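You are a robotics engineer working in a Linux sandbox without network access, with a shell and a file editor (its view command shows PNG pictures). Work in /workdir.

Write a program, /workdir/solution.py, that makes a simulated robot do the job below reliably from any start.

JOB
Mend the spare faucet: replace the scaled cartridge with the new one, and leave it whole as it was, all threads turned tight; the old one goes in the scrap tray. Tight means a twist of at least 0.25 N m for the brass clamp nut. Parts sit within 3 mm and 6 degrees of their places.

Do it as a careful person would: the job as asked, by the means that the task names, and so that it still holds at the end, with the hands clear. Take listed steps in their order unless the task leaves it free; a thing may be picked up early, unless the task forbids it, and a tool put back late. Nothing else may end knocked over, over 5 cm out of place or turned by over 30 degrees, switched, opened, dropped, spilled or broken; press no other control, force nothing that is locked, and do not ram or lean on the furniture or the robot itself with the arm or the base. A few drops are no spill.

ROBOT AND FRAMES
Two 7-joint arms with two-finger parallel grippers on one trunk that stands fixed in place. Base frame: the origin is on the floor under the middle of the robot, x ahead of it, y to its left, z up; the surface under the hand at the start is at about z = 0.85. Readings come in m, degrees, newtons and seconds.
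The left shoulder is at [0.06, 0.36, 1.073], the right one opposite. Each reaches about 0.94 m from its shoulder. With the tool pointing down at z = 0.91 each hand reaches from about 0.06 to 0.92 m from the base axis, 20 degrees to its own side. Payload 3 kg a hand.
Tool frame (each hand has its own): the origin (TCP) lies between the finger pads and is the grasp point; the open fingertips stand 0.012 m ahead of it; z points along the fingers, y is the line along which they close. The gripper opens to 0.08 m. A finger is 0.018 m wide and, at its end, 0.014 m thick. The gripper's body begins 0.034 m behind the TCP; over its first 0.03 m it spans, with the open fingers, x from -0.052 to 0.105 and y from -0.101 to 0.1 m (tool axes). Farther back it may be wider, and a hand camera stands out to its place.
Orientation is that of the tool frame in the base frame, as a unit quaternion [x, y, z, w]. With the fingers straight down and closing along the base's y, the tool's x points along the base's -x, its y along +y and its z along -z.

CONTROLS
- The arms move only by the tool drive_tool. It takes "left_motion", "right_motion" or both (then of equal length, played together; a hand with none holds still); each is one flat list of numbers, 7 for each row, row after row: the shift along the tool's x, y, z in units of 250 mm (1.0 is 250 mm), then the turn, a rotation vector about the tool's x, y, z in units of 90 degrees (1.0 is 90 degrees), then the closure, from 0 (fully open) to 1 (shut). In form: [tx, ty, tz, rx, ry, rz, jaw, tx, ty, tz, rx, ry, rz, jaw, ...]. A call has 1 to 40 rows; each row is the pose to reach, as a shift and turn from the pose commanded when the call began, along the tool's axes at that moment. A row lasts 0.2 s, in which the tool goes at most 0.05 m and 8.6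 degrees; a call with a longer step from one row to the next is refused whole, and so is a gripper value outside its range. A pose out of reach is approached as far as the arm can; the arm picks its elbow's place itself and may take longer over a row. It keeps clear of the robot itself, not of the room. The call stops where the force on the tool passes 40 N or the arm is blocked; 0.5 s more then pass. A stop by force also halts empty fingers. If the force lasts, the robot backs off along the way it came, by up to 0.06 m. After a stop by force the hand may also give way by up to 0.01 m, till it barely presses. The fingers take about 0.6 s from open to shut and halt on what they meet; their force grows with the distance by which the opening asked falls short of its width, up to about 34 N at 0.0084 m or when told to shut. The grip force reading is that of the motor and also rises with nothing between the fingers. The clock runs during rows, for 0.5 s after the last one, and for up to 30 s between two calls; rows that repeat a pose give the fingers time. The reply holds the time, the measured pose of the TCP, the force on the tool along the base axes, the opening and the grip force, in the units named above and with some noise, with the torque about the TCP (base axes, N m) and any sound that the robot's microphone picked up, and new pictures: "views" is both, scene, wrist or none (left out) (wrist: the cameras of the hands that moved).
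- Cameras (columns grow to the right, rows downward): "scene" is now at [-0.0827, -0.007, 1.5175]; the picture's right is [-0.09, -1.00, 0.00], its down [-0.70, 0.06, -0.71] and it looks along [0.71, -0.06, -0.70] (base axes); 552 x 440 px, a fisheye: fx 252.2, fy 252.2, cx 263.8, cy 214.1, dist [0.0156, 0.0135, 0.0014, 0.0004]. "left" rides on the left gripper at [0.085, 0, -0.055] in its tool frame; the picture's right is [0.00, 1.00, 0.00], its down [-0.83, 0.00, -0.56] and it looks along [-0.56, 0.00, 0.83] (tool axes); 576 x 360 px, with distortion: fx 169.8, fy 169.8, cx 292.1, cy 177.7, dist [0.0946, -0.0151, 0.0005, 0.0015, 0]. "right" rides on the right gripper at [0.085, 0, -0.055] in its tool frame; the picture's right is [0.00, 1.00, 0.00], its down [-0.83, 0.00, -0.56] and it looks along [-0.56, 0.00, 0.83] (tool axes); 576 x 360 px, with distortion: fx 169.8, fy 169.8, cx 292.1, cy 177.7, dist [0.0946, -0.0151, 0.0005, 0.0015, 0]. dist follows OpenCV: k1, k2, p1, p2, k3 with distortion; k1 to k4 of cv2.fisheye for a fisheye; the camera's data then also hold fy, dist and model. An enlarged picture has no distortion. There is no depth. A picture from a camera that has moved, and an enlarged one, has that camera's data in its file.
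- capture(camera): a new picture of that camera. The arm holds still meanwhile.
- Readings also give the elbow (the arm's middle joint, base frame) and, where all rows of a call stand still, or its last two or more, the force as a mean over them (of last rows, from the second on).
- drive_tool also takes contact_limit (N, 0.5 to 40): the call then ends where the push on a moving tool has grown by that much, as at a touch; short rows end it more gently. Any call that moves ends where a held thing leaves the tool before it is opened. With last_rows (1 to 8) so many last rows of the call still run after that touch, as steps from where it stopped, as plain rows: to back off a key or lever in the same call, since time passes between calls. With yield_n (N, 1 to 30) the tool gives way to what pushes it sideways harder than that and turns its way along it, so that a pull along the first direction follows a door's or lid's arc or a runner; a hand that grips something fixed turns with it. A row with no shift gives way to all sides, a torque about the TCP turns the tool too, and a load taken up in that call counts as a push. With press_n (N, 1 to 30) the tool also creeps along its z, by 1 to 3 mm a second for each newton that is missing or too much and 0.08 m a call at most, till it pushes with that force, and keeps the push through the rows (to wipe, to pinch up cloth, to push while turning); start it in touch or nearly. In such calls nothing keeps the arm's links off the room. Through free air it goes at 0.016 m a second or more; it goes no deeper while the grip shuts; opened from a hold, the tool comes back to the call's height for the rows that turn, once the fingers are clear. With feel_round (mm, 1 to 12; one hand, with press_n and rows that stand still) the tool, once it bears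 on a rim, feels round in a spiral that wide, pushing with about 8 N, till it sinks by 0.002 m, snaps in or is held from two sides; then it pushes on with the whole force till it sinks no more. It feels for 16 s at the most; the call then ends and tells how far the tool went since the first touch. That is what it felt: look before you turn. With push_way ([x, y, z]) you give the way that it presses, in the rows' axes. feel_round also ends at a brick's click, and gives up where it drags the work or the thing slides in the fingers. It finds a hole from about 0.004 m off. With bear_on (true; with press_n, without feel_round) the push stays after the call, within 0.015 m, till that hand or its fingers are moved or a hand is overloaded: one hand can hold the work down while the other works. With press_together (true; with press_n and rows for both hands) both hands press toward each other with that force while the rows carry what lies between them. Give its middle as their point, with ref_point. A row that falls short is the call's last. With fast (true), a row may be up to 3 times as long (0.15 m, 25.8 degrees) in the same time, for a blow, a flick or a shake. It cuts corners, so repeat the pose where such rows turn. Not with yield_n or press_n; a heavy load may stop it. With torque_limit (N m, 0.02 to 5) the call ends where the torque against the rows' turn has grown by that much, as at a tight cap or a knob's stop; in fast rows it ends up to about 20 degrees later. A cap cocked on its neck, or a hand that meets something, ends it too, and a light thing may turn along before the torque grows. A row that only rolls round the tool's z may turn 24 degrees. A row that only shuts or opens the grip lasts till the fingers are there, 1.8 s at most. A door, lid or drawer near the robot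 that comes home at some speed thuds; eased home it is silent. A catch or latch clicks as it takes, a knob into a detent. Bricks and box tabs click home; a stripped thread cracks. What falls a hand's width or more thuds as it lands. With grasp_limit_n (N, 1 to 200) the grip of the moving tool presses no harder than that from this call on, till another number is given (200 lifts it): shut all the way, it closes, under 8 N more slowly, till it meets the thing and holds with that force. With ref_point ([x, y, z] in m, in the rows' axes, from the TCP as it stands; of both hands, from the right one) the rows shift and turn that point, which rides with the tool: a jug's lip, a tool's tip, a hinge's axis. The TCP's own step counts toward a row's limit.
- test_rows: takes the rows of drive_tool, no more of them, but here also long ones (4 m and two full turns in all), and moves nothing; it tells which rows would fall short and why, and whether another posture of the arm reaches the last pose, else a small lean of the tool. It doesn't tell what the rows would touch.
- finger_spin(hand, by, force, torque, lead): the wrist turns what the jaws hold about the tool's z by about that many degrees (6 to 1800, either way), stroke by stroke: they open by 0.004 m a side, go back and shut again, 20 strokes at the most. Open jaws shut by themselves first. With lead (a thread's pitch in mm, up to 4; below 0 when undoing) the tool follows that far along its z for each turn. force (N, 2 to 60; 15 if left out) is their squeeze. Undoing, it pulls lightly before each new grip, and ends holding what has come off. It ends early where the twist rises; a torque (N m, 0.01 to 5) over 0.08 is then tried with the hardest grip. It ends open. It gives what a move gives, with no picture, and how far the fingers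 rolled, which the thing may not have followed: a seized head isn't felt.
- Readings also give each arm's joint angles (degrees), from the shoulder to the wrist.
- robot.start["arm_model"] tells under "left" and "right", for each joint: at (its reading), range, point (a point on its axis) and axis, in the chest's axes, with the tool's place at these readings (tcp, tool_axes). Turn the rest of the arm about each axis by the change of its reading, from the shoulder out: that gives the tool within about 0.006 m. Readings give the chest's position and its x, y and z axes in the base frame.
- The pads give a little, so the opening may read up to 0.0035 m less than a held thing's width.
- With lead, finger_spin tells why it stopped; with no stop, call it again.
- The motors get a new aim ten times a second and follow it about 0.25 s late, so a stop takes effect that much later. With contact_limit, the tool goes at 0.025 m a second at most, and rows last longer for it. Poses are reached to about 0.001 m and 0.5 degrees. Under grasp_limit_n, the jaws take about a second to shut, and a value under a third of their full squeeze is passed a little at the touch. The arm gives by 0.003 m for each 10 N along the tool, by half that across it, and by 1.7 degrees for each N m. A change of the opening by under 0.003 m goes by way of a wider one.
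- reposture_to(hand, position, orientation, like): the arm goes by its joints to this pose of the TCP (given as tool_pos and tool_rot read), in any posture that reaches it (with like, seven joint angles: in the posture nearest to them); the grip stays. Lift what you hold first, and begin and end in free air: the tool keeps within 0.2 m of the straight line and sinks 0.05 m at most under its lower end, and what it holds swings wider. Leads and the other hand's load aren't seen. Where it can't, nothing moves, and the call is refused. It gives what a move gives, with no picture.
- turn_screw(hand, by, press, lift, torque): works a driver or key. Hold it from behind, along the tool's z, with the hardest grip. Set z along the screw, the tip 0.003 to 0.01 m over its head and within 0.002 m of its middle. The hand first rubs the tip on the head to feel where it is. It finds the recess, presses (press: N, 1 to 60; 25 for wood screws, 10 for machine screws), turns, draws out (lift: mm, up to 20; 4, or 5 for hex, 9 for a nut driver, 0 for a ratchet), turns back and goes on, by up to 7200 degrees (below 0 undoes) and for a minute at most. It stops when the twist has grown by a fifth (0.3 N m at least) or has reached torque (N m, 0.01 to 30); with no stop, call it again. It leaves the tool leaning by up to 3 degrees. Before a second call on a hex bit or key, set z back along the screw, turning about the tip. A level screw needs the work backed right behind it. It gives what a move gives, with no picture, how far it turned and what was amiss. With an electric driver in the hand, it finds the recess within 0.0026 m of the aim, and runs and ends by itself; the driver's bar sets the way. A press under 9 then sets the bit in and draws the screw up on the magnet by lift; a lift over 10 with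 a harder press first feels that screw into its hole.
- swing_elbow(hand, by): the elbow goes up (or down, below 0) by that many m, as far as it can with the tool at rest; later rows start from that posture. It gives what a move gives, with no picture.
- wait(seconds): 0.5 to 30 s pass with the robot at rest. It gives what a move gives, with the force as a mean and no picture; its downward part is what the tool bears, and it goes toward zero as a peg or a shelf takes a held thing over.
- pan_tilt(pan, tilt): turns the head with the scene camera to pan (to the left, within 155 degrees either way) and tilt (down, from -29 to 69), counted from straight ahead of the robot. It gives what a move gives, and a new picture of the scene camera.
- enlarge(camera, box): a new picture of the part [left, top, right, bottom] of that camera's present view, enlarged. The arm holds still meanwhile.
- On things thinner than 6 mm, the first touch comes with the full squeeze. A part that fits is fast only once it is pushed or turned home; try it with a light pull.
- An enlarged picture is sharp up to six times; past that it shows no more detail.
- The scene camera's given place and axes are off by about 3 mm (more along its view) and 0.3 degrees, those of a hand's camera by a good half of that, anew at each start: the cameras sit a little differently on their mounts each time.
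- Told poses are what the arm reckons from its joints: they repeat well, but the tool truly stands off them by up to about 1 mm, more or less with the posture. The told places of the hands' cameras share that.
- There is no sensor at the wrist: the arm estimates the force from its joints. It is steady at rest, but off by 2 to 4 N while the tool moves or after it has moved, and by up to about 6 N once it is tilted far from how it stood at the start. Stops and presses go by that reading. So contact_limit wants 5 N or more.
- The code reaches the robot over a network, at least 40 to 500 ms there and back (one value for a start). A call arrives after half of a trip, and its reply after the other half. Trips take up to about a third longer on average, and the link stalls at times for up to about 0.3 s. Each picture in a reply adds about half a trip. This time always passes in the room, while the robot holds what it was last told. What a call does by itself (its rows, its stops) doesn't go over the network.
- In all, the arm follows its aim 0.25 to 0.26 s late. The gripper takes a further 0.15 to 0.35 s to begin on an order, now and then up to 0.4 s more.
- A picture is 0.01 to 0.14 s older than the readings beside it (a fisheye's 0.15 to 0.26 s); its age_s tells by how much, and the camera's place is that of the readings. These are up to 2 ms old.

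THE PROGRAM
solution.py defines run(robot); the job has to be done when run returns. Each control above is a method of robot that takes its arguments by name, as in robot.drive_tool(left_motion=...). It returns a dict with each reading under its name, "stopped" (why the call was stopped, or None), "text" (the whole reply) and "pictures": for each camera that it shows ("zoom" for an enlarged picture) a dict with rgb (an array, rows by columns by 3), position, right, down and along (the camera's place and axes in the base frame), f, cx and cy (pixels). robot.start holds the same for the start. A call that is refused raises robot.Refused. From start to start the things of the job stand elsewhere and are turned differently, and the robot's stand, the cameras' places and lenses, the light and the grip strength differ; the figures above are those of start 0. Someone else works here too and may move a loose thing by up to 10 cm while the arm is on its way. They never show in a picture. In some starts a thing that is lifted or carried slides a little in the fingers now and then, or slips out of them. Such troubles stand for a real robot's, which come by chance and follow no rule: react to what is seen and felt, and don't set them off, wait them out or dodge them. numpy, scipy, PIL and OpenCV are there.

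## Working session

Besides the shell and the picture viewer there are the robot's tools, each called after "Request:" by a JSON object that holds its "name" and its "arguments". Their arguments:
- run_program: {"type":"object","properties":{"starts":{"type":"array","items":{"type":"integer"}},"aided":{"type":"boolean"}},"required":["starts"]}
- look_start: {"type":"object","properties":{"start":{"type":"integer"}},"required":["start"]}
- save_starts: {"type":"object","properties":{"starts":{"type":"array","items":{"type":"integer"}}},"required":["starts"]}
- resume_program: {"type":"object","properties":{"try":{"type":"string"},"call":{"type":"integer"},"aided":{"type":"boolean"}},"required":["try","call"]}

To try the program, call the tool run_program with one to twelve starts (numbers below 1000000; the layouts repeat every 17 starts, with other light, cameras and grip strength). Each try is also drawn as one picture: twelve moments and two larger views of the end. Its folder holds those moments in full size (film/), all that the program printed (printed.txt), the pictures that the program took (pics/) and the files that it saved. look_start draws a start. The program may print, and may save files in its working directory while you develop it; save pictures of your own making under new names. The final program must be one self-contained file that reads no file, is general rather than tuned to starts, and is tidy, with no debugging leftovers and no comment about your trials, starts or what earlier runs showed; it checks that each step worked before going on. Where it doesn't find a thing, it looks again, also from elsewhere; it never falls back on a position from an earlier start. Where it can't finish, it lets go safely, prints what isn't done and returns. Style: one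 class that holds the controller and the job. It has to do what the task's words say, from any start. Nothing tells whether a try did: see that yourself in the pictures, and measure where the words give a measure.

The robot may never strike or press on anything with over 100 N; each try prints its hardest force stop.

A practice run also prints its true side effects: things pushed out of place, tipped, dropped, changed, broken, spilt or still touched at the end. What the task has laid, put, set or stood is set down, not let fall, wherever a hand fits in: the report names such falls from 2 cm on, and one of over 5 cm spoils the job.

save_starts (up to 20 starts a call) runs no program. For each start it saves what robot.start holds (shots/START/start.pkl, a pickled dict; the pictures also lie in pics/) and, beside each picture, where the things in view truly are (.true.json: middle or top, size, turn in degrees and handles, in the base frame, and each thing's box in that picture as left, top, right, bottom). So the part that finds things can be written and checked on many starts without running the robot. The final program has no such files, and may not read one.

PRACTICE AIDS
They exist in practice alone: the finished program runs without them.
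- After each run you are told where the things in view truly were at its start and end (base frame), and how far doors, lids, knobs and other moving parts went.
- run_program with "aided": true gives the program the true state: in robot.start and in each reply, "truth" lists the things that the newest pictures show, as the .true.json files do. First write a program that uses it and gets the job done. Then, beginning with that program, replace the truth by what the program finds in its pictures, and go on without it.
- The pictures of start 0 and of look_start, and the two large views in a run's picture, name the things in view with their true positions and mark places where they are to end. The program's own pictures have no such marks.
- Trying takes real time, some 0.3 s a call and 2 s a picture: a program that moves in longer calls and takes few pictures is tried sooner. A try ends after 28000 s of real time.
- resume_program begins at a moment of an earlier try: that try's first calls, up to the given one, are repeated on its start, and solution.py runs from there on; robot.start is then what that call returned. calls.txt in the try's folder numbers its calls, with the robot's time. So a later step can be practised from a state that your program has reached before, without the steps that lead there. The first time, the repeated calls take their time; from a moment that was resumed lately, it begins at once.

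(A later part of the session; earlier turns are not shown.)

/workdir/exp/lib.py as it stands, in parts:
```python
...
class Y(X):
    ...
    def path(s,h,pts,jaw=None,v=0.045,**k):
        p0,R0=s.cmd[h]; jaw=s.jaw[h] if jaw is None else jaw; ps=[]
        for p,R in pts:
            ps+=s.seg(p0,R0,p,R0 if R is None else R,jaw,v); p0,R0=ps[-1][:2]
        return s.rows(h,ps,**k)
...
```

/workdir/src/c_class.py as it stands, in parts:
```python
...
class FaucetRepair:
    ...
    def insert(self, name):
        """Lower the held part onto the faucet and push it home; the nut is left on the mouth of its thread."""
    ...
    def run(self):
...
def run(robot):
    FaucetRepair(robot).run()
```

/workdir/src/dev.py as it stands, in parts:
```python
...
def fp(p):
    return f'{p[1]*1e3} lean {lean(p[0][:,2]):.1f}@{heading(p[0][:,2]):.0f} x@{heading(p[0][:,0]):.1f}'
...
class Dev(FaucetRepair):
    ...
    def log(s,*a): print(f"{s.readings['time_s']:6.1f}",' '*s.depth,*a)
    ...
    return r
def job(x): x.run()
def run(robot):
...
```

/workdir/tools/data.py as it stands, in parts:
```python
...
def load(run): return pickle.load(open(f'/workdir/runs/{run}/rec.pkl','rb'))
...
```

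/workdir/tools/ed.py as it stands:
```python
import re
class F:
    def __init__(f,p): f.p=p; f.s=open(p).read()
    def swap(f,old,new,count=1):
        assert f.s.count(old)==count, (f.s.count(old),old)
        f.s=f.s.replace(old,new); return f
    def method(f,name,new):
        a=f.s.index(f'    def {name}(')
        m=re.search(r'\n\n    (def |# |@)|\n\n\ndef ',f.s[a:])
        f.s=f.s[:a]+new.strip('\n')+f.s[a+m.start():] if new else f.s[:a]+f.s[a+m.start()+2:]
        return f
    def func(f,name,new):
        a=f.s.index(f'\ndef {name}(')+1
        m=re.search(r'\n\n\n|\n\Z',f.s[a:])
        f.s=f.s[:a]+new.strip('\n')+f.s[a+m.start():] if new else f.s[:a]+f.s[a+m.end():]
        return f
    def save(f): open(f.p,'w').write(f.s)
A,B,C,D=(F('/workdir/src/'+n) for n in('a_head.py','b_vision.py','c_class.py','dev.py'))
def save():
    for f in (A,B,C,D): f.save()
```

```bash
cd /workdir; cat tools/hl.sh tools/lg.sh; tools/hl.sh 019_start10 735 800 | cut -c1-190; echo; tools/lg.sh 019_start10 775 795 200
```

```text
#!/bin/bash
# high-level log: hl.sh run t0 t1 [width]
awk -v a=$2 -v b=$3 '{ if ($1+0>0) t=$1; if (t>=a && t<=b) print }' runs/$1/log.txt | grep -v "^ *[0-9.]* *\. \|TB\|free_hands\|> find\|< find\|> pick\|> set_down\|< set_down\|< lower" | sed -E 's/ +/ /g; s/ cpu [0-9.]+//; s/ z \[[0-9., ]*\]//; s/(chrome|clamp|scaled|cartridge) //g' | cut -c1-${4:-170}
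#!/bin/bash
# lg.sh run t0 t1 [width]
awk -v a=$2 -v b=$3 '{if($1+0>0)t=$1+0} t>=a && t<=b' /workdir/runs/$1/log.txt | sed -e 's/ j \[[^]]*\]//' -e 's/cpu [0-9.]*//' -e "s/stopped in row \([0-9]*\) ([a-z]* hand): /STOP\1 /" -e "s/the force on the tool changed by as much.*/touch/" -e "s/'contact_limit'/cl/" -e 's/  */ /g' | cut -c1-${4:-150}
 741.8 fit#931 v[121] 0.57 [590.4 201.6 892.9] lean 90.1@134 x@44.7
 741.8 fit#932 v[121] 0.27 [603.3 186.3 891.8] lean 93.4@135 x@49.3
 741.8 fit#933 v[121] 0.42 [593.9 200.1 889.6] lean 86.1@137 x@41.4
 741.8 fit#934 v[121] 0.28 [600.5 190.6 886.2] lean 85.0@134 x@37.5
 741.8 fit#935 v[121] 0.21 [586.5 209.7 890.5] lean 85.1@142 x@45.4
 741.8 fit#936 v[121] 0.26 [588.1 200.7 887. ] lean 82.5@133 x@32.7
 741.8 fit#937 v[121] 0.28 [602.7 198.1 890.1] lean 88.4@142 x@50.0
 741.8 fit#938 v[121] 0.13 [600.1 196.7 902.6] lean 118.7@146 x@84.3
 741.8 fit#939 v[121] 0.29 [590.7 194.7 895.4] lean 95.8@128 x@46.0
 741.8 fit#940 v[121] 0.09 [580.2 212.4 887.5] lean 64.6@132 x@12.0
 741.8 fit#941 v[121] 0.12 [596.3 204.2 907.5] lean 122.5@147 x@92.8
 741.8 fit#942 v[121] 0.12 [603.7 216.9 893.9] lean 91.9@167 x@79.9
 741.8 fit#943 v[121] 0.10 [595.2 192. 882.1] lean 54.4@130 x@2.7
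 741.8 fit#944 v[121] 0.26 [601.7 196.3 892. ] lean 93.9@141 x@56.4
 741.8 fit#945 v[121] 0.14 [588. 207.2 900.3] lean 102.7@137 x@63.2
 741.8 fit#946 v[121] 0.22 [586.6 185.2 890.3] lean 90.5@103 x@13.8
 741.8 fit#947 v[121] 0.11 [598.3 197.1 881.8] lean 65.3@143 x@22.5
 741.8 fit#948 v[121] 0.22 [611.6 202. 891.8] lean 92.7@164 x@77.5
 741.8 fit#949 v[121] 0.21 [584.1 190.3 886.6] lean 80.8@108 x@6.6
 741.8 fit#950 v[121] 0.29 [594. 190.2 890.2] lean 90.5@125 x@35.5
 741.8 fit#951 v[121] 0.07 [594.6 205.7 907.3] lean 123.3@149 x@94.2
 741.8 fit#952 v[121] 0.11 [600.4 216.7 887.4] lean 81.2@165 x@60.9
 741.8 fit#953 v[121] 0.09 [599.3 199.2 883.5] lean 83.8@161 x@62.9
 741.8 fit#954 v[121] 0.17 [577.2 209.1 890.2] lean 85.2@116 x@19.9
 741.8 fit#955 v[121] 0.08 [574.8 193.2 902. ] lean 105.5@104 x@38.7
 741.8 fit#956 v[121] 0.07 [587.8 193. 878.4] lean 65.8@119 x@1.6
 741.8 fit#957 v[121] 0.12 [592.6 190.4 902.4] lean 116.9@117 x@64.5
 741.8 fit#958 v[121] 0.06 [570.8 197.4 889.9] lean 84.2@105 x@7.7
 741.8 fit#959 v[121] 0.11 [596.1 192.4 881.8] lean 65.6@131 x@12.2
 741.8 fit#960 v[121] 0.04 [593.8 232.2 889.1] lean 82.8@177 x@77.0
 741.8 fit#961 v[121] 0.05 [588.1 206.2 905.2] lean 102.0@136 x@62.2
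 741.8 fit#962 v[121] 0.09 [576.3 193.4 898.1] lean 99.2@106 x@29.2
 741.8 fit#963 v[121] 0.13 [580.9 183.4 900.1] lean 104.8@103 x@37.6
 741.8 fit#964 v[121] 0.07 [593.9 223.8 886. ] lean 77.4@167 x@57.2
 741.8 fit#965 v[121] 0.12 [597.3 219.9 896.5] lean 97.9@167 x@85.6
 741.8 fit#966 v[121] 0.11 [580. 213.7 887.9] lean 66.1@144 x@24.0
 741.8 fit#967 v[121] 0.06 [589.5 207.5 874.4] lean 56.0@141 x@14.6
 741.8 fit#968 v[121] 0.05 [602.9 201.2 885.6] lean 64.1@167 x@40.3
 741.8 fit#969 v[121] 0.05 [583.6 201.7 910.6] lean 119.6@127 x@71.6
 741.8 fit#970 v[121] 0.07 [578.8 210.1 889. ] lean 69.5@138 x@21.4
 741.8 fit#971 v[121] 0.02 [587.1 190.1 916.4] lean 130.4@117 x@75.0
 741.8 fit#972 v[121] 0.04 [583.8 217.6 913.4] lean 122.2@147 x@87.5
 741.8 fit#973 v[121] 0.03 [592.7 192.7 891.4] lean 111.9@120 x@58.7
 741.8 fit#974 v[121] 0.11 [596. 195.8 902.5] lean 123.2@137 x@83.3
 741.8 fit#975 v[121] 0.10 [585.6 205.5 885.4] lean 61.2@140 x@12.5
 741.8 fit#976 v[121] 0.05 [590.3 205.4 894.7] lean 118.5@150 x@90.4
 741.8 fit#977 v[121] 0.07 [586.4 216.5 908.6] lean 117.1@149 x@88.8
 741.8 fit#978 v[121] 0.04 [600.4 211.6 915.4] lean 127.2@160 x@102.2
 741.8 fit#979 v[121] 0.03 [597.4 191.7 917.9] lean 132.2@133 x@87.9
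 741.8 fit#980 v[121] 0.13 [586.6 210. 886. ] lean 63.2@162 x@37.0
 741.8 fit#981 v[121] 0.03 [584.4 204.1 893.7] lean 118.0@112 x@57.7
 741.8 < in_hand True [-25.7 -0.4 21.2] lean 60.2@-180 x@56.0 
 741.8 < pick new left TRUE [570. 222. 892.] tilt 90 yaw -135.0
 741.8 < plan_set_down ([500. 4. 850.], -100, 0) 
 741.8 > lower left [500. 4. 850.] -100 0
 745.0 INJECT new cartridge
the new slipped out of the fingers; taking the step up again
 748.7 > put_on new cartridge
 748.7 > inspect new cartridge
 755.3 fit#982 v[122, 123] 0.70 [721.5 28. 850. ] lean 0.0@0 x@-62.9
 755.3 fit#983 v[122, 123] 0.53 [721.5 28. 850. ] lean 0.0@0 x@-62.9
 755.3 fit#984 v[122, 123] 0.00 [722. 26. 957.3] lean 0.8@-171 x@-62.9
 755.3 fit#985 v[122, 123] 0.00 [736.1 34. 990.5] lean 150.0@-158 x@-64.1
 755.3 fit#986 v[122, 123] 0.00 [713.4 41.8 990.8] lean 150.1@-56 x@117.4
 755.3 fit#987 v[122, 123] 0.00 [741.5 34.8 999. ] lean 150.1@-175 x@-117.8
 755.3 fit#988 v[122, 123] 0.00 [ 754.3 36.9 1020.1] lean 148.1@-168 x@-67.2
 755.3 fit#989 v[122, 123] 0.00 [ 710.3 48.7 1002.2] lean 147.8@-55 x@117.2
 755.3 fit#990 v[122, 123] 0.01 [711.8 34.7 947.5] lean 28.8@-13 x@-68.1
 755.3 fit#991 v[122, 123] 0.00 [716.4 29.7 959.7] lean 29.8@5 x@-64.5
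 755.3 fit#992 v[122, 123] 0.00 [ 744. 35.8 1006.2] lean 156.6@-173 x@-65.7
 755.3 fit#993 v[122, 123] 0.00 [732.8 31.8 985.1] lean 144.9@158 x@-176.9
 755.3 fit#994 v[122, 123] 0.00 [710.5 18.4 939.5] lean 31.2@41 x@-58.9
 755.3 fit#995 v[122, 123] 0.00 [ 703. 56.8 1019.5] lean 148.0@-50 x@179.0
 755.3 fit#996 v[122, 123] 0.00 [710.5 21.8 993.7] lean 152.0@29 x@-62.4
 755.3 fit#997 v[122, 123] 0.00 [ 760.3 41.2 1031.3] lean 145.3@-154 x@-63.3
 755.3 fit#998 v[122, 123] 0.00 [ 747.8 15.3 1000.1] lean 130.9@131 x@169.9
 755.3 fit#999 v[122, 123] 0.00 [720.7 9.6 939.1] lean 34.2@88 x@-57.8
 755.3 fit#1000 v[122, 123] 0.02 [729.8 18.4 938.5] lean 25.6@129 x@-65.3
 755.3 fit#1001 v[122, 123] 0.00 [718.7 23.3 958.2] lean 36.4@28 x@-62.6
 755.3 fit#1002 v[122, 123] 0.00 [705.7 29.5 967.3] lean 61.7@9 x@-70.9
 755.3 fit#1003 v[122, 123] 0.00 [724.4 14.7 941.7] lean 28.8@105 x@-63.2
 755.3 fit#1004 v[122, 123] 0.00 [ 740.9 22.6 1000. ] lean 146.3@149 x@-177.9
 755.3 fit#1005 v[122, 123] 0.00 [721.8 33.3 962. ] lean 24.1@6 x@-65.8
 755.3 fit#1006 v[122, 123] 0.00 [750.9 -5.2 975.8] lean 100.8@129 x@-176.4
 755.3 fit#1007 v[122, 123] 0.01 [682.5 12.9 979.2] lean 108.2@20 x@-73.4
 755.3 fit#1008 v[122, 123] 0.00 [704.6 62.8 984.7] lean 115.3@-65 x@131.8
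 755.3 fit#1009 v[122, 123] 0.00 [723.5 25.9 964.3] lean 36.0@118 x@-62.9
 755.3 fit#1010 v[122, 123] 0.00 [720.3 25.6 953.8] lean 24.7@27 x@-62.9
 755.3 fit#1011 v[122, 123] 0.00 [717.5 18.6 937.6] lean 25.2@86 x@-60.4
 755.3 fit#1012 v[122, 123] 0.00 [ 701.7 58.6 1021.4] lean 143.1@-52 x@117.1
 755.3 fit#1013 v[122, 123] 0.00 [733.3 32.5 990. ] lean 177.5@-129 x@-62.8
 755.3 fit#1014 v[122, 123] 0.00 [726.4 33.9 976.5] lean 36.5@11 x@-63.6
 755.3 fit#1015 v[122, 123] 0.01 [682.7 13.7 983.8] lean 114.6@19 x@-75.3
 755.3 fit#1016 v[122, 123] 0.01 [732.2 22.5 944.5] lean 27.6@144 x@-66.2
 755.3 fit#1017 v[122, 123] 0.01 [711.9 58.7 970.3] lean 59.4@-49 x@-81.3
 755.3 fit#1018 v[122, 123] 0.00 [695.2 -9.3 966.2] lean 98.1@51 x@-36.7
 755.3 fit#1019 v[122, 123] 0.00 [ 743.1 36.1 1000.2] lean 147.9@-131 x@-8.5
 755.3 fit#1020 v[122, 123] 0.00 [ 703.7 57.1 1018.9] lean 148.1@-77 x@55.2
 755.3 fit#1021 v[122, 123] 0.00 [708.1 36.8 949.9] lean 47.0@-18 x@-73.4
 755.3 fit#1022 v[122, 123] 0.00 [737.9 -19.5 959.4] lean 94.7@105 x@29.4
 755.3 fit#1023 v[122, 123] 0.00 [729. 30.9 957.3] lean 25.8@146 x@-65.6
 755.3 fit#1024 v[122, 123] 0.00 [734. 11. 965.8] lean 70.0@120 x@-53.1
 755.3 fit#1025 v[122, 123] 0.00 [ 715.1 -8.9 1007.7] lean 147.0@89 x@52.8
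 755.3 fit#1026 v[122, 123] 0.01 [761. 21.5 982.3] lean 108.2@161 x@-121.7
 755.3 fit#1027 v[122, 123] 0.01 [735.3 -12.1 977.3] lean 106.8@113 x@96.4
 755.3 fit#1028 v[122, 123] 0.01 [709.9 25.3 958.7] lean 50.9@16 x@-69.9
 755.3 fit#1029 v[122, 123] 0.00 [709. 46.1 992.4] lean 135.3@-41 x@169.9
 755.3 fit#1030 v[122, 123] 0.01 [748.5 -12. 968.1] lean 78.0@117 x@-46.3
 755.3 fit#1031 v[122, 123] 0.00 [ 757.6 39.9 1004.8] lean 128.3@-165 x@-93.5
 755.3 fit#1032 v[122, 123] 0.01 [694.1 62.7 947.8] lean 71.8@-48 x@-98.7
 755.3 fit#1033 v[122, 123] 0.01 [715.9 28.1 964.2] lean 40.6@18 x@-66.5
 755.3 fit#1034 v[122, 123] 0.00 [707.4 -15.5 972.6] lean 103.8@67 x@-7.3
 755.3 < inspect new TRUE [529. 168. 869.] tilt 90 yaw -145.0
 761.6 < suspects new ([536. 160. 850.], [620. 216. 850.], [544. 352. 850.], [544. 404. 850.]) TRUE [529. 168. 869.] tilt 90 yaw -145.0
 761.6 > examine new [536. 160. 850.]
 767.6 fit#1035 v[126, 127] 0.64 [546.4 143.9 870.1] lean 91.9@123 x@34.8
 767.6 fit#1036 v[126, 127] 0.43 [548.5 147.8 864. ] lean 80.2@131 x@31.1
 767.6 fit#1037 v[126, 127] 0.56 [544.6 142.3 874.2] lean 101.4@118 x@33.8
 767.6 fit#1038 v[126, 127] 0.31 [523.2 158.6 886.5] lean 145.3@16 x@-116.7
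 767.6 fit#1039 v[126, 127] 0.25 [521.7 170.2 883. ] lean 126.5@-33 x@121.1
 767.6 fit#1040 v[126, 127] 0.37 [527. 178.5 864.9] lean 97.1@-52 x@43.8
 767.6 fit#1041 v[126, 127] 0.28 [526.5 159.3 888.1] lean 147.3@-10 x@118.4
 767.6 fit#1042 v[126, 127] 0.33 [550.4 154.6 854.3] lean 54.9@147 x@20.9
 767.6 fit#1043 v[126, 127] 0.37 [549. 146.6 865. ] lean 105.8@117 x@35.2
 767.6 fit#1044 v[126, 127] 0.33 [537. 143.3 882.9] lean 122.4@101 x@7.8
 767.6 fit#1045 v[126, 127] 0.39 [525.3 169.9 875.2] lean 124.1@-32 x@119.7
 767.6 fit#1046 v[126, 127] 0.33 [552.9 160.1 847. ] lean 58.0@148 x@12.9
 767.6 fit#1047 v[126, 127] 0.36 [524.4 152. 890.9] lean 146.7@26 x@-115.8
 767.6 fit#1048 v[126, 127] 0.38 [539.7 152.2 873.2] lean 128.6@101 x@6.9
 767.6 fit#1049 v[126, 127] 0.21 [520.9 178.7 874.9] lean 126.5@-34 x@121.0
 767.6 fit#1050 v[126, 127] 0.33 [536.5 154.1 875.3] lean 133.9@92 x@1.3
 767.6 fit#1051 v[126, 127] 0.31 [531.3 177.4 859.6] lean 71.5@-67 x@16.6
 767.6 fit#1052 v[126, 127] 0.33 [527.7 151.2 894.9] lean 147.4@75 x@-4.4
 767.6 fit#1053 v[126, 127] 0.37 [530.2 177.1 861.1] lean 102.3@-47 x@52.0
 767.6 fit#1054 v[126, 127] 0.24 [548.1 168.3 842.4] lean 39.7@164 x@8.2
 767.6 fit#1055 v[126, 127] 0.30 [538. 139.1 884.7] lean 101.5@117 x@32.8
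 767.6 fit#1056 v[126, 127] 0.33 [556.2 147.4 854.3] lean 80.2@131 x@31.4
 767.6 fit#1057 v[126, 127] 0.14 [556.5 153.3 840. ] lean 34.1@158 x@5.6
 767.6 fit#1058 v[126, 127] 0.15 [514. 156.2 901.6] lean 143.4@2 x@180.0
 767.6 fit#1059 v[126, 127] 0.23 [552.5 150.9 856. ] lean 60.5@146 x@14.0
 767.6 fit#1060 v[126, 127] 0.15 [512. 162. 899.1] lean 134.6@-22 x@127.0
 767.6 fit#1061 v[126, 127] 0.26 [546.3 168.6 844.6] lean 37.4@170 x@0.2
 767.6 fit#1062 v[126, 127] 0.21 [523.5 155.1 890.9] lean 145.4@-17 x@116.7
 767.6 fit#1063 v[126, 127] 0.37 [547.1 147.7 866.2] lean 83.2@129 x@32.4
 767.6 fit#1064 v[126, 127] 0.25 [534.3 176.9 854.5] lean 44.6@-92 x@-0.9
 767.6 fit#1065 v[126, 127] 0.14 [522.2 176.2 876.8] lean 100.1@-53 x@44.7
 767.6 fit#1066 v[126, 127] 0.22 [521.8 166.2 882.7] lean 129.2@-35 x@122.3
 767.6 fit#1067 v[126, 127] 0.25 [548.2 161.4 850.2] lean 41.8@163 x@8.8
 767.6 fit#1068 v[126, 127] 0.30 [544. 146.7 870.9] lean 77.0@133 x@30.0
 767.6 fit#1069 v[126, 127] 0.21 [528.4 149.4 875.8] lean 134.5@39 x@-82.3
 767.6 fit#1070 v[126, 127] 0.23 [530. 137.1 898.2] lean 132.5@91 x@0.6
 767.6 fit#1071 v[126, 127] 0.20 [528.9 172.1 868.1] lean 68.8@-65 x@17.0
 767.6 fit#1072 v[126, 127] 0.19 [540.9 160. 861.4] lean 41.1@162 x@8.5
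 767.6 fit#1073 v[126, 127] 0.25 [548.2 145.3 862.2] lean 104.6@108 x@20.2
 767.6 fit#1074 v[126, 127] 0.21 [549.4 166.9 846.5] lean 37.6@-133 x@-8.9
 767.6 fit#1075 v[126, 127] 0.21 [536.9 167.7 886.4] lean 151.7@-54 x@58.4
 767.6 fit#1076 v[126, 127] 0.23 [539.4 186.5 843.1] lean 43.8@-101 x@-4.6
 767.6 fit#1077 v[126, 127] 0.23 [526.7 170.8 899.2] lean 147.8@-52 x@58.0
 767.6 fit#1078 v[126, 127] 0.22 [514.7 155. 885.1] lean 129.3@14 x@-126.2
 767.6 fit#1079 v[126, 127] 0.25 [534.3 176.9 854.5] lean 44.6@-92 x@-0.9
 767.6 fit#1080 v[126, 127] 0.18 [524.1 157.8 877.6] lean 130.4@-2 x@179.7
 767.6 fit#1081 v[126, 127] 0.30 [532.7 178.2 856.9] lean 95.6@-51 x@42.6
 767.6 fit#1082 v[126, 127] 0.18 [518.4 170. 889.3] lean 133.6@-28 x@110.4
 767.6 fit#1083 v[126, 127] 0.29 [535.3 140.5 887.5] lean 123.4@100 x@6.8
 767.6 fit#1084 v[126, 127] 0.18 [523.9 171.9 873.9] lean 77.1@-64 x@21.4
 767.6 < examine new (0.6398, [546.4 143.9 870.1] lean 91.9@123 x@34.8) TRUE [529. 168. 869.] tilt 90 yaw -145.0
 767.6 < plan_grasp new cost=46.04 hand=left tool=[528.6 171. 874.5] lean 150.0@-57 x@123.4 opening=0.0448 width=0.0248 TRUE [529. 168. 869.] tilt 90 yaw -145.0
 775.1 fit#1085 v[128] 0.59 [547.3 142.9 870.1] lean 91.4@125 x@35.7
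 775.1 < confirm new True TRUE [529. 168. 869.] tilt 90 yaw -145.0
 783.8 fit#1086 v[129] 0.52 [548.3 142.1 899.3] lean 91.8@125 x@35.8
 783.8 fit#1087 v[129] 0.48 [546.9 144.6 899.8] lean 91.6@125 x@35.9
 783.8 fit#1088 v[129] 0.28 [554.9 132.7 895.5] lean 90.6@124 x@34.1
 783.8 fit#1089 v[129] 0.29 [550. 133.8 904.5] lean 100.0@119 x@35.9
 783.8 fit#1090 v[129] 0.26 [559.1 135.4 891.5] lean 81.5@130 x@33.6
 783.8 fit#1091 v[129] 0.29 [550. 126.4 895.7] lean 90.2@115 x@24.9
 783.8 fit#1092 v[129] 0.15 [542.7 143.4 903.8] lean 98.0@118 x@34.1
 783.8 fit#1093 v[129] 0.11 [553.6 129.6 886.7] lean 68.0@114 x@9.8
 783.8 fit#1094 v[129] 0.21 [567.1 143.8 887.3] lean 73.7@150 x@47.7
 783.8 fit#1095 v[129] 0.24 [543.2 128.2 895.5] lean 88.5@98 x@6.4
 783.8 fit#1096 v[129] 0.11 [547.6 145. 913. ] lean 121.5@126 x@55.7
 783.8 fit#1097 v[129] 0.22 [565.9 151.6 893.8] lean 86.5@164 x@71.7
 783.8 fit#1098 v[129] 0.17 [530.2 134.1 901.8] lean 95.2@92 x@6.2
 783.8 fit#1099 v[129] 0.50 [552.2 148.6 894.9] lean 83.4@136 x@41.4
 783.8 fit#1100 v[129] 0.27 [551.4 146.6 895.1] lean 86.3@130 x@37.6
 783.8 fit#1101 v[129] 0.08 [556.5 161.5 897.7] lean 87.9@156 x@64.1
 783.8 fit#1102 v[129] 0.11 [547.1 136.2 906.4] lean 113.3@110 x@37.6
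 783.8 fit#1103 v[129] 0.12 [561. 142.6 885.5] lean 69.0@142 x@35.9
 783.8 fit#1104 v[129] 0.21 [548.3 144.9 899.4] lean 98.1@130 x@45.2
 783.8 fit#1105 v[129] 0.21 [562.2 130.6 907.7] lean 116.0@139 x@64.0
 783.8 fit#1106 v[129] 0.11 [534.2 153. 891. ] lean 80.2@119 x@22.5
 783.8 fit#1107 v[129] 0.09 [543.2 142.3 885.2] lean 63.8@113 x@6.8
 783.8 fit#1108 v[129] 0.14 [535.8 159.7 894.7] lean 67.7@115 x@10.5
 783.8 fit#1109 v[129] 0.22 [541.4 131.5 890.7] lean 78.3@99 x@1.9
 783.8 fit#1110 v[129] 0.05 [559.6 161.3 895.7] lean 84.9@160 x@65.7
 783.8 fit#1111 v[129] 0.05 [544.9 159.7 915.2] lean 117.3@136 x@63.0
 783.8 fit#1112 v[129] 0.13 [554.5 162.9 895.9] lean 84.5@154 x@59.7
 783.8 fit#1113 v[129] 0.04 [550.9 133.4 886.9] lean 51.2@114 x@0.6
 783.8 fit#1114 v[129] 0.05 [547.6 139.8 888.7] lean 55.1@117 x@8.4
 783.8 fit#1115 v[129] 0.07 [524. 147.1 892.9] lean 79.8@93 x@-3.9
 783.8 fit#1116 v[129] 0.21 [546.2 147.5 899.6] lean 102.5@128 x@46.8
 783.8 fit#1117 v[129] 0.06 [559.1 140.6 911.3] lean 116.3@138 x@63.5
 783.8 fit#1118 v[129] 0.04 [533.3 147.3 913.6] lean 113.6@108 x@36.1
 783.8 fit#1119 v[129] 0.05 [548.9 146.2 913.4] lean 124.0@133 x@64.9
 783.8 fit#1120 v[129] 0.05 [551.4 144.8 883.6] lean 63.6@132 x@22.6
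 783.8 fit#1121 v[129] 0.10 [545.4 156. 897. ] lean 88.1@159 x@67.5
 783.8 fit#1122 v[129] 0.09 [534.8 148.5 895.4] lean 81.7@93 x@-3.0
 783.8 fit#1123 v[129] 0.05 [546.6 132.2 892.5] lean 97.1@95 x@11.2
 783.8 fit#1124 v[129] 0.02 [564.1 142.1 913.1] lean 94.8@153 x@66.6
 783.8 fit#1125 v[129] 0.08 [553.1 131.7 880.5] lean 63.1@123 x@15.9
 783.8 fit#1126 v[129] 0.05 [556.2 138.3 902.1] lean 128.8@145 x@73.7
 783.8 fit#1127 v[129] 0.08 [537. 162.6 895.4] lean 70.2@142 x@36.5
 783.8 fit#1128 v[129] 0.06 [538. 159.7 900.4] lean 114.7@135 x@60.7
 783.8 fit#1129 v[129] 0.10 [554.6 156.2 886.2] lean 67.3@151 x@41.4
 783.8 fit#1130 v[129] 0.04 [550. 139.5 912.7] lean 81.1@103 x@6.8
 783.8 fit#1131 v[129] 0.10 [538.6 157.2 893.7] lean 67.4@122 x@16.2
 783.8 fit#1132 v[129] 0.03 [559.8 136.1 887.8] lean 55.0@142 x@27.6
 783.8 fit#1133 v[129] 0.03 [539.5 148.3 917.8] lean 119.5@117 x@48.8
 783.8 fit#1134 v[129] 0.08 [553.5 145.5 909.4] lean 100.4@162 x@78.7
 783.8 fit#1135 v[129] 0.03 [562.8 148.3 913.3] lean 95.1@154 x@67.3
 783.8 fit#1136 v[129] 0.01 [539.7 128.8 912.7] lean 104.9@92 x@14.5
 783.8 < in_hand True [-27.3 -0.6 21. ] lean 62.0@180 x@70.9 
 783.8 < pick new left TRUE [530. 169. 898.] tilt 90 yaw -145.0
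 783.8 < plan_set_down ([500. -20. 850.], -80, 0) 
 783.8 > lower left [500. -20. 850.] -80 0
the left hand fell short of its aim; taking the step up again
 787.8 < plan_set_down ([500. -20. 850.], -80, 0) 
 787.8 > lower left [500. -20. 850.] -80 0
the left hand fell short of its aim
 788.8 < plan_set_down ([500. -20. 850.], -80, 0) 
 788.8 > lower left [500. -20. 850.] -80 0
the left hand fell short of its aim
 789.8 < plan_set_down ([500. -20. 850.], -80, 0) 
 789.8 > lower left [500. -20. 850.] -80 0
the left hand fell short of its aim
 790.9 RESULT FAIL new the hands cannot be freed
 790.9 < plan_set_down ([500. -20. 850.], -80, 0) 
 790.9 > lower left [500. -20. 850.] -80 0
the left hand fell short of its aim
 791.9 < plan_set_down ([500. -20. 850.], -80, 0) 
 791.9 > lower left [500. -20. 850.] -80 0
the left hand fell short of its aim
 792.9 < plan_set_down ([500. -20. 850.], -80, 0) 
 792.9 > lower left [500. -20. 850.] -80 0
the left hand fell short of its aim

 775.1 . 405 drive l 20 [508.4 200.3 936. ] y-56.6 t30.0 F [2.5, -0.8, -1.0] Tz -0.18 w 0.0449 0.1 
 775.1 fit#1085 v[128] 0.59 [547.3 142.9 870.1] lean 91.4@125 x@35.7
 775.1 < confirm new cartridge True TRUE [529. 168. 869.] tilt 90 yaw -145.0 z [0.851, 0.886]
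 776.5 . 407 drive l 3 [516.4 185.8 910.4] y-55.3 t29.8 F [3.6, -1.8, -0.4] Tz -0.08 w 0.0449 0.0 
 777.2 . 408 drive l 1 [516. 185.9 909.5] y-55.3 t29.8 F [3.3, 0.2, -1.2] Tz -0.13 w 0.0449 0.1 
 778.0 . 409 drive l 1 [517.7 186.2 909.6] y-55.3 t29.8 F [1.8, -1.5, -0.2] Tz -0.04 w 0.0449 0.0 
 780.6 . 410 drive l 10 {cl: 8} [529.3 170.1 874.7] y-55.3 t29.8 F [1.1, -1.8, -1.1] Tz 0.05 w 0.0449 0.2 
 781.7 . 411 drive l 1 [529.3 169.9 874.6] y-55.3 t29.8 F [1.5, -0.5, -0.9] Tz 0.01 w 0.0235 36.3 
 783.8 . 412 drive l 7 {cl: 12} [529.2 170.3 904.3] y-55.3 t29.8 F [2.5, -0.1, -1.5] Tz -0.22 w 0.0235 36.1 
 783.8 fit#1086 v[129] 0.52 [548.3 142.1 899.3] lean 91.8@125 x@35.8
 783.8 fit#1087 v[129] 0.48 [546.9 144.6 899.8] lean 91.6@125 x@35.9
 783.8 fit#1088 v[129] 0.28 [554.9 132.7 895.5] lean 90.6@124 x@34.1
 783.8 fit#1089 v[129] 0.29 [550. 133.8 904.5] lean 100.0@119 x@35.9
 783.8 fit#1090 v[129] 0.26 [559.1 135.4 891.5] lean 81.5@130 x@33.6
 783.8 fit#1091 v[129] 0.29 [550. 126.4 895.7] lean 90.2@115 x@24.9
 783.8 fit#1092 v[129] 0.15 [542.7 143.4 903.8] lean 98.0@118 x@34.1
 783.8 fit#1093 v[129] 0.11 [553.6 129.6 886.7] lean 68.0@114 x@9.8
 783.8 fit#1094 v[129] 0.21 [567.1 143.8 887.3] lean 73.7@150 x@47.7
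 783.8 fit#1095 v[129] 0.24 [543.2 128.2 895.5] lean 88.5@98 x@6.4
 783.8 fit#1096 v[129] 0.11 [547.6 145. 913. ] lean 121.5@126 x@55.7
 783.8 fit#1097 v[129] 0.22 [565.9 151.6 893.8] lean 86.5@164 x@71.7
 783.8 fit#1098 v[129] 0.17 [530.2 134.1 901.8] lean 95.2@92 x@6.2
 783.8 fit#1099 v[129] 0.50 [552.2 148.6 894.9] lean 83.4@136 x@41.4
 783.8 fit#1100 v[129] 0.27 [551.4 146.6 895.1] lean 86.3@130 x@37.6
 783.8 fit#1101 v[129] 0.08 [556.5 161.5 897.7] lean 87.9@156 x@64.1
 783.8 fit#1102 v[129] 0.11 [547.1 136.2 906.4] lean 113.3@110 x@37.6
 783.8 fit#1103 v[129] 0.12 [561. 142.6 885.5] lean 69.0@142 x@35.9
 783.8 fit#1104 v[129] 0.21 [548.3 144.9 899.4] lean 98.1@130 x@45.2
 783.8 fit#1105 v[129] 0.21 [562.2 130.6 907.7] lean 116.0@139 x@64.0
 783.8 fit#1106 v[129] 0.11 [534.2 153. 891. ] lean 80.2@119 x@22.5
 783.8 fit#1107 v[129] 0.09 [543.2 142.3 885.2] lean 63.8@113 x@6.8
 783.8 fit#1108 v[129] 0.14 [535.8 159.7 894.7] lean 67.7@115 x@10.5
 783.8 fit#1109 v[129] 0.22 [541.4 131.5 890.7] lean 78.3@99 x@1.9
 783.8 fit#1110 v[129] 0.05 [559.6 161.3 895.7] lean 84.9@160 x@65.7
 783.8 fit#1111 v[129] 0.05 [544.9 159.7 915.2] lean 117.3@136 x@63.0
 783.8 fit#1112 v[129] 0.13 [554.5 162.9 895.9] lean 84.5@154 x@59.7
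 783.8 fit#1113 v[129] 0.04 [550.9 133.4 886.9] lean 51.2@114 x@0.6
 783.8 fit#1114 v[129] 0.05 [547.6 139.8 888.7] lean 55.1@117 x@8.4
 783.8 fit#1115 v[129] 0.07 [524. 147.1 892.9] lean 79.8@93 x@-3.9
 783.8 fit#1116 v[129] 0.21 [546.2 147.5 899.6] lean 102.5@128 x@46.8
 783.8 fit#1117 v[129] 0.06 [559.1 140.6 911.3] lean 116.3@138 x@63.5
 783.8 fit#1118 v[129] 0.04 [533.3 147.3 913.6] lean 113.6@108 x@36.1
 783.8 fit#1119 v[129] 0.05 [548.9 146.2 913.4] lean 124.0@133 x@64.9
 783.8 fit#1120 v[129] 0.05 [551.4 144.8 883.6] lean 63.6@132 x@22.6
 783.8 fit#1121 v[129] 0.10 [545.4 156. 897. ] lean 88.1@159 x@67.5
 783.8 fit#1122 v[129] 0.09 [534.8 148.5 895.4] lean 81.7@93 x@-3.0
 783.8 fit#1123 v[129] 0.05 [546.6 132.2 892.5] lean 97.1@95 x@11.2
 783.8 fit#1124 v[129] 0.02 [564.1 142.1 913.1] lean 94.8@153 x@66.6
 783.8 fit#1125 v[129] 0.08 [553.1 131.7 880.5] lean 63.1@123 x@15.9
 783.8 fit#1126 v[129] 0.05 [556.2 138.3 902.1] lean 128.8@145 x@73.7
 783.8 fit#1127 v[129] 0.08 [537. 162.6 895.4] lean 70.2@142 x@36.5
 783.8 fit#1128 v[129] 0.06 [538. 159.7 900.4] lean 114.7@135 x@60.7
 783.8 fit#1129 v[129] 0.10 [554.6 156.2 886.2] lean 67.3@151 x@41.4
 783.8 fit#1130 v[129] 0.04 [550. 139.5 912.7] lean 81.1@103 x@6.8
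 783.8 fit#1131 v[129] 0.10 [538.6 157.2 893.7] lean 67.4@122 x@16.2
 783.8 fit#1132 v[129] 0.03 [559.8 136.1 887.8] lean 55.0@142 x@27.6
 783.8 fit#1133 v[129] 0.03 [539.5 148.3 917.8] lean 119.5@117 x@48.8
 783.8 fit#1134 v[129] 0.08 [553.5 145.5 909.4] lean 100.4@162 x@78.7
 783.8 fit#1135 v[129] 0.03 [562.8 148.3 913.3] lean 95.1@154 x@67.3
 783.8 fit#1136 v[129] 0.01 [539.7 128.8 912.7] lean 104.9@92 x@14.5
 783.8 < in_hand True [-27.3 -0.6 21. ] lean 62.0@180 x@70.9 
 783.8 < pick new cartridge left TRUE [530. 169. 898.] tilt 90 yaw -145.0 z [0.881, 0.916]
 783.8 > set_down left
 783.8 < plan_set_down ([500. -20. 850.], -80, 0) 
 783.8 > lower left [500. -20. 850.] -80 0
 787.8 . 414 drive l 16 [511.5 38. 955.7] y-71.8 t33.4 F [2.2, -1.3, -0.3] Tz 0.0 w 0.0235 36.3 left hand out of reach, approached as far as the arm can: row 11 (row 11: joint 1 at its end (1 is at th
the left hand fell short of its aim; taking the step up again
 787.8 > free_hands
 787.8 > set_down left
 787.8 < plan_set_down ([500. -20. 850.], -80, 0) 
 787.8 > lower left [500. -20. 850.] -80 0
 788.8 . 415 drive l 7 [510.7 38.1 955.8] y-72.1 t33.8 F [2.1, -2.2, 1.2] Tz -0.06 w 0.0235 36.2 left hand out of reach, approached as far as the arm can: row 2 (row 2: joint 1 at its end (1 is at the
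the left hand fell short of its aim
 788.8 > free_hands
 788.8 > set_down left
 788.8 < plan_set_down ([500. -20. 850.], -80, 0) 
 788.8 > lower left [500. -20. 850.] -80 0
 789.8 . 416 drive l 7 [511. 38.5 955.8] y-71.9 t33.8 F [2.1, -2.7, 0.6] Tz -0.06 w 0.0235 36.0 left hand out of reach, approached as far as the arm can: row 2 (row 2: joint 1 at its end (1 is at the 
the left hand fell short of its aim
 789.8 > free_hands
 789.8 > set_down left
 789.8 < plan_set_down ([500. -20. 850.], -80, 0) 
 789.8 > lower left [500. -20. 850.] -80 0
 790.9 . 417 drive l 7 [511. 38.5 955.8] y-71.9 t33.8 F [2.0, -2.4, 0.4] Tz -0.07 w 0.0235 35.9 left hand out of reach, approached as far as the arm can: row 2 (row 2: joint 1 at its end (1 is at the 
the left hand fell short of its aim
 790.9 TB try: return super().persist(*a)
 790.9 TB ~~~~~~~~~~~~~~~^^^^
 790.9 TB File "solution.py", line 1372, in persist
 790.9 TB self.recover()
 790.9 TB ~~~~~~~~~~~~^^
 790.9 TB File "solution.py", line 1505, in recover
 790.9 TB count[0]+=1; inner_recover()
 790.9 TB ~~~~~~~~~~~~~^^
 790.9 TB File "solution.py", line 1381, in recover
 790.9 TB raise RuntimeError("the hands cannot be freed")
 790.9 TB RuntimeError: the hands cannot be freed
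 790.9 TB 
 790.9 RESULT FAIL new cartridge the hands cannot be freed
 790.9 > free_hands
 790.9 > set_down left
 790.9 < plan_set_down ([500. -20. 850.], -80, 0) 
 790.9 > lower left [500. -20. 850.] -80 0
 791.9 . 418 drive l 7 [511. 38.5 955.8] y-71.9 t33.8 F [2.1, -2.5, 0.3] Tz -0.07 w 0.0235 35.5 left hand out of reach, approached as far as the arm can: row 2 (row 2: joint 1 at its end (1 is at the 
the left hand fell short of its aim
 791.9 > free_hands
 791.9 > set_down left
 791.9 < plan_set_down ([500. -20. 850.], -80, 0) 
 791.9 > lower left [500. -20. 850.] -80 0
 792.9 . 419 drive l 7 [511. 38.5 955.8] y-71.9 t33.8 F [2.0, -2.9, 0.3] Tz -0.09 w 0.0235 36.1 left hand out of reach, approached as far as the arm can: row 2 (row 2: joint 1 at its end (1 is at the 
the left hand fell short of its aim
 792.9 > free_hands
 792.9 > set_down left
 792.9 < plan_set_down ([500. -20. 850.], -80, 0) 
 792.9 > lower left [500. -20. 850.] -80 0
 794.0 . 420 drive l 7 [511. 38.5 955.8] y-71.9 t33.8 F [2.2, -3.1, 0.1] Tz -0.08 w 0.0235 36.1 left hand out of reach, approached as far as the arm can: row 2 (row 2: joint 1 at its end (1 is at the 
the left hand fell short of its aim
```

```bash
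cd /workdir; sed -i 's/| grep -v "^ \*\[0-9.\]\* \*\\. /| grep -v "fit#" | grep -v "^ *[0-9.]* *\\. /' tools/hl.sh; sed -i 's#/log.txt | sed -e#/log.txt | grep -v "fit\#\\| TB " | sed -e#' tools/lg.sh; cat tools/hl.sh | tail -1 | cut -c1-200
python3 - <<'E'
import sys; sys.path.insert(0,'tools')
from ed import *
D.swap("""def job(x): x.run()""","""_hunt=hunt
def hunt(views,name,shape,*a):
    global search
    keep=search; search=_search
    try: r=_hunt(views,name,shape,*a)
    finally: search=keep
    DEV.fits.append(dict(views=[v.id for v in views],eyes=[v.eye for v in views],shape=shape,pose=r[1],mark=r[0],args=None))
    DEV.log(f'hunt#{len(DEV.fits)-1} v{[v.id for v in views]} {r[0]:.2f}',fp(r[1]))
    return r
def job(x): x.run()""")
save()
E
grep -h "out of reach" runs/019_*/log.txt runs/018_*/log.txt | sed -E 's/.*drive ([lr]) [0-9]+ +(\{[^}]*\})? *(\[[^]]*\]) (y[-0-9.]+ t[0-9.]+).* j (\[[^]]*\]).*arm can: /\1 \3 \4 \5 /' | cut -c1-260 | awk '!s[$1 substr($2,1,3) substr($3,1,2)]++' | head -30
```

```text
awk -v a=$2 -v b=$3 '{ if ($1+0>0) t=$1; if (t>=a && t<=b) print }' runs/$1/log.txt | grep -v "fit#" | grep -v "^ *[0-9.]* *\. \|TB\|free_hands\|> find\|< find\|> pick\|> set_down\|< set_down\|< lower
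r [223.9 281.9 992.5] y45.0 t0.3 [42, 30, 39, 96, -21, 62, 43] row 28 (row 28: the arm would meet the other arm; short by 0.02 m and 0.0 degrees)
r [ 174.6  242.4 1053.1] y45.0 t16.7 [-32, -16, 110, 118, 9, 43, 30] row 27 (row 27: the arm would meet the other arm; short by 0.019 m and 0.0 degrees)
l [677.8  -5.  972.7] y-78.2 t0.4 [164, -77, -90, 77, -78, 93, -17] row 7 (row 7: joint 1 at its end (1 is at the shoulder); short by 0.005 m and 0.0 degrees)
l [ 503.6 -142.5  907.8] y-99.9 t55.1 [68, 75, -28, 31, -13, 116, -51] row 4 (row 4: the arm is stretched; short by 0.016 m and 0.0 degrees)
l [511.5  38.  955.7] y-71.8 t33.4 [164, -65, -95, 99, -70, 115, 8] row 11 (row 11: joint 1 at its end (1 is at the shoulder); short by 0.007 m and 3.0 degrees)
r [ 245.3  240.7 1095.3] y44.8 t0.3 [40, 16, 37, 98, -10, 70, 35] row 26 (row 26: the arm would meet the other arm; short by 0.029 m and 0.0 degrees)
r [206.8 299.8 978.6] y44.8 t0.1 [50, 32, 34, 94, -19, 60, 44] row 29 (row 29: the arm would meet the other arm; short by 0.019 m and 0.0 degrees)
r [ 215.2  380.9 1065.8] y73.6 t0.8 [62, 46, 30, 56, -22, 83, 13] row 2 (row 2: the arm would meet the other arm; short by 0.009 m and 4.0 degrees)
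r [217.6 271.8 988.8] y44.8 t0.4 [44, 27, 37, 100, -19, 60, 43] row 28 (row 28: the arm would meet the other arm; short by 0.024 m and 0.0 degrees)
l [682.8  51.3 906.2] y-179.8 t32.1 [15, 74, 28, 25, -12, 112, -151] row 3 (row 3: the arm is stretched; short by 0.014 m and 0.0 degrees)
r [228.9 318.7 978. ] y44.9 t0.0 [42, 40, 44, 86, -30, 66, 47] row 29 (row 29: the arm would meet the other arm; short by 0.015 m and 0.0 degrees)
r [ 269.8  259.7 1087.3] y71.0 t0.0 [30, 26, 51, 91, -21, 73, 13] row 27 (row 27: the arm would meet the other arm; short by 0.023 m and 1.0 degrees)
r [ 196.3  241.9 1050.4] y44.8 t16.9 [-28, -27, 102, 117, 25, 45, 18] row 27 (row 27: the arm would meet the other arm; short by 0.031 m and 1.0 degrees)
l [561.6 -81.6 909.1] y-180.0 t42.7 [26, 76, 34, 26, -8, 118, -135] row 7 (row 7: the arm is stretched; short by 0.003 m and 2.0 degrees)
l [ 335.5 -172.8  921.3] y-120.0 t59.1 [121, 80, -77, 79, 21, 97, -73] row 1 (row 1: the arm would meet the other arm; short by 0.015 m and 0.0 degrees)
l [535.8 190.7 939.1] y-26.6 t23.8 [163, -21, -128, 122, 126, -33, -133] row 4 (row 4: joint 1, 6 at its end (1 is at the shoulder); short by 0.016 m and 6.0 degrees)
l [534.4 189.9 938.2] y-27.1 t23.8 [163, -21, -128, 122, 126, -33, -133] row 2 (row 2: joint 1, 6 at its end (1 is at the shoulder); short by 0.016 m and 6.0 degrees)
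l [528.3 188.1 938.9] y-28.9 t23.5 [163, -21, -127, 123, 126, -33, -134] row 2 (row 2: joint 1, 6 at its end (1 is at the shoulder); short by 0.015 m and 6.0 degrees)
l [514.7 219.2 971.2] y-31.9 t21.4 [163, -12, -136, 121, 151, -33, -165] row 3 (row 3: joint 1, 6 at its end (1 is at the shoulder); short by 0.01 m and 1.0 degrees)
l [ 499.3 -159.6  942.2] y-100.6 t50.0 [62, 72, -7, 27, -28, 118, -48] row 1 (row 1: the arm is stretched; short by 0.011 m and 0.0 degrees)
l [ 561.3 -106.2  932.7] y-66.7 t34.3 [48, 68, -3, 30, -12, 114, -22] row 21 (row 21: the arm is stretched; short by 0.003 m and 3.0 degrees)
l [564.6 -61.6 905.1] y-80.0 t51.4 [50, 75, -2, 25, -28, 122, -37] row 3 (row 3: the arm is stretched; short by 0.005 m and 0.0 degrees)
```

```bash
cd /workdir; grep -h " j \[" runs/019_start10/log.txt | sed -E 's/^ *([0-9.]+) +\. [0-9]+ ([a-z]+) ([lr]).* (y[-0-9.]+ t[0-9.]+).* j (\[[^]]*\]).*/\1 \2 \3 \4 \5/' | awk '$3=="l" && $1>640' | awk 'NR%3==0' | head -30; echo; tools/lg.sh 019_start8 940 983 170 | tail -22
```

```text
644.0 drive l y-62.0 t9.7 [38, 45, -9, 48, 4, 96, -31]
649.0 drive l y-163.3 t0.3 [24, 38, 5, 64, -3, 78, -135]
660.7 drive l y0.1 t0.3 [47, 22, -16, 106, 7, 53, 27]
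707.5 drive l y-52.0 t0.6 [62, 21, -51, 119, 20, 49, -52]
714.3 drive l y-62.5 t0.0 [50, 43, -38, 64, 25, 80, -47]
727.1 drive l y60.1 t0.2 [83, 12, -67, 129, 15, 47, 67]
738.1 drive l y-45.5 t29.9 [69, 22, -52, 137, 94, 28, -108]
745.0 drive l y-65.1 t19.6 [110, 28, -81, 138, 25, 28, -53]
748.7 drive l y-65.1 t19.7 [120, 29, -92, 136, 22, 35, -52]
755.3 drive l y-62.5 t0.0 [57, 49, -53, 64, 37, 84, -51]
767.6 drive l y60.3 t0.2 [108, 39, -88, 129, 46, 59, 52]
777.2 drive l y-55.3 t29.8 [136, -7, -112, 148, 65, 10, -95]
781.7 drive l y-55.3 t29.8 [146, -20, -121, 145, 57, -1, -92]
788.8 drive l y-72.1 t33.8 [164, -73, -89, 99, -77, 122, 9]
791.9 drive l y-71.9 t33.8 [164, -73, -89, 99, -77, 122, 9]
798.5 drive l y-45.2 t0.3 [93, -83, -44, 118, -58, 125, -1]

 980.4 . 422 drive l 25 [ 335.5 -172.8 921.3] y-120.0 t59.1 F [-0.8, 0.7, 1.0] Tz -0.11 w 0.0797 0.1 left hand out of reach, approached as far as the arm can: row 1 (row 
the left hand fell short of its aim; taking the step up again
 980.4 > free_hands
 980.4 < free_hands 
 980.4 > put_on new cartridge
 980.4 > inspect new cartridge
 981.5 . 423 drive l 16 [ 335.5 -172.8 921.3] y-120.0 t59.1 F [-0.7, 0.7, 1.1] Tz -0.1 w 0.0797 0.0 left hand out of reach, approached as far as the arm can: row 1 (row 1
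the left hand fell short of its aim; taking the step up again
 981.5 > free_hands
 981.5 < free_hands 
 981.5 > put_on new cartridge
 981.5 > inspect new cartridge
 982.6 . 424 drive l 16 [ 335.5 -172.8 921.3] y-120.0 t59.1 F [-0.9, 0.4, 1.1] Tz -0.12 w 0.0797 0.1 left hand out of reach, approached as far as the arm can: row 1 (row 
the left hand fell short of its aim; taking the step up again
 982.6 > free_hands
 982.6 < free_hands 
 982.6 RESULT FAIL new cartridge given up
 982.6 > free_hands
 982.6 < free_hands 
 982.6 > put_on clamp nut
 982.6 > pick clamp nut (left, right)
 982.6 < plan_grasp clamp nut cost=0.6653 hand=left tool=[488.4 -92.4 867.9] lean 179.6@24 x@113.6 opening=0.06139 width=0.041 TRUE [487. -93. 864.] tilt 0 yaw -47.0 z [0
```

```bash
cd /workdir; python3 - <<'E'
import pickle,numpy as np
s=pickle.load(open('shots/0/start.pkl','rb'))
np.set_printoptions(precision=3,suppress=True)
for h in ('left','right'):
    m=s['arm_model'][h]
    print(h,{k:(np.array(v).round(3).tolist()) for k,v in m.items()})
E
```

```text
Traceback (most recent call last):
  File "<stdin>", line 6, in <module>
numpy._core._exceptions._UFuncOutputCastingError: Cannot cast ufunc 'multiply' output from dtype('float64') to dtype('bool') with casting rule 'same_kind'
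```

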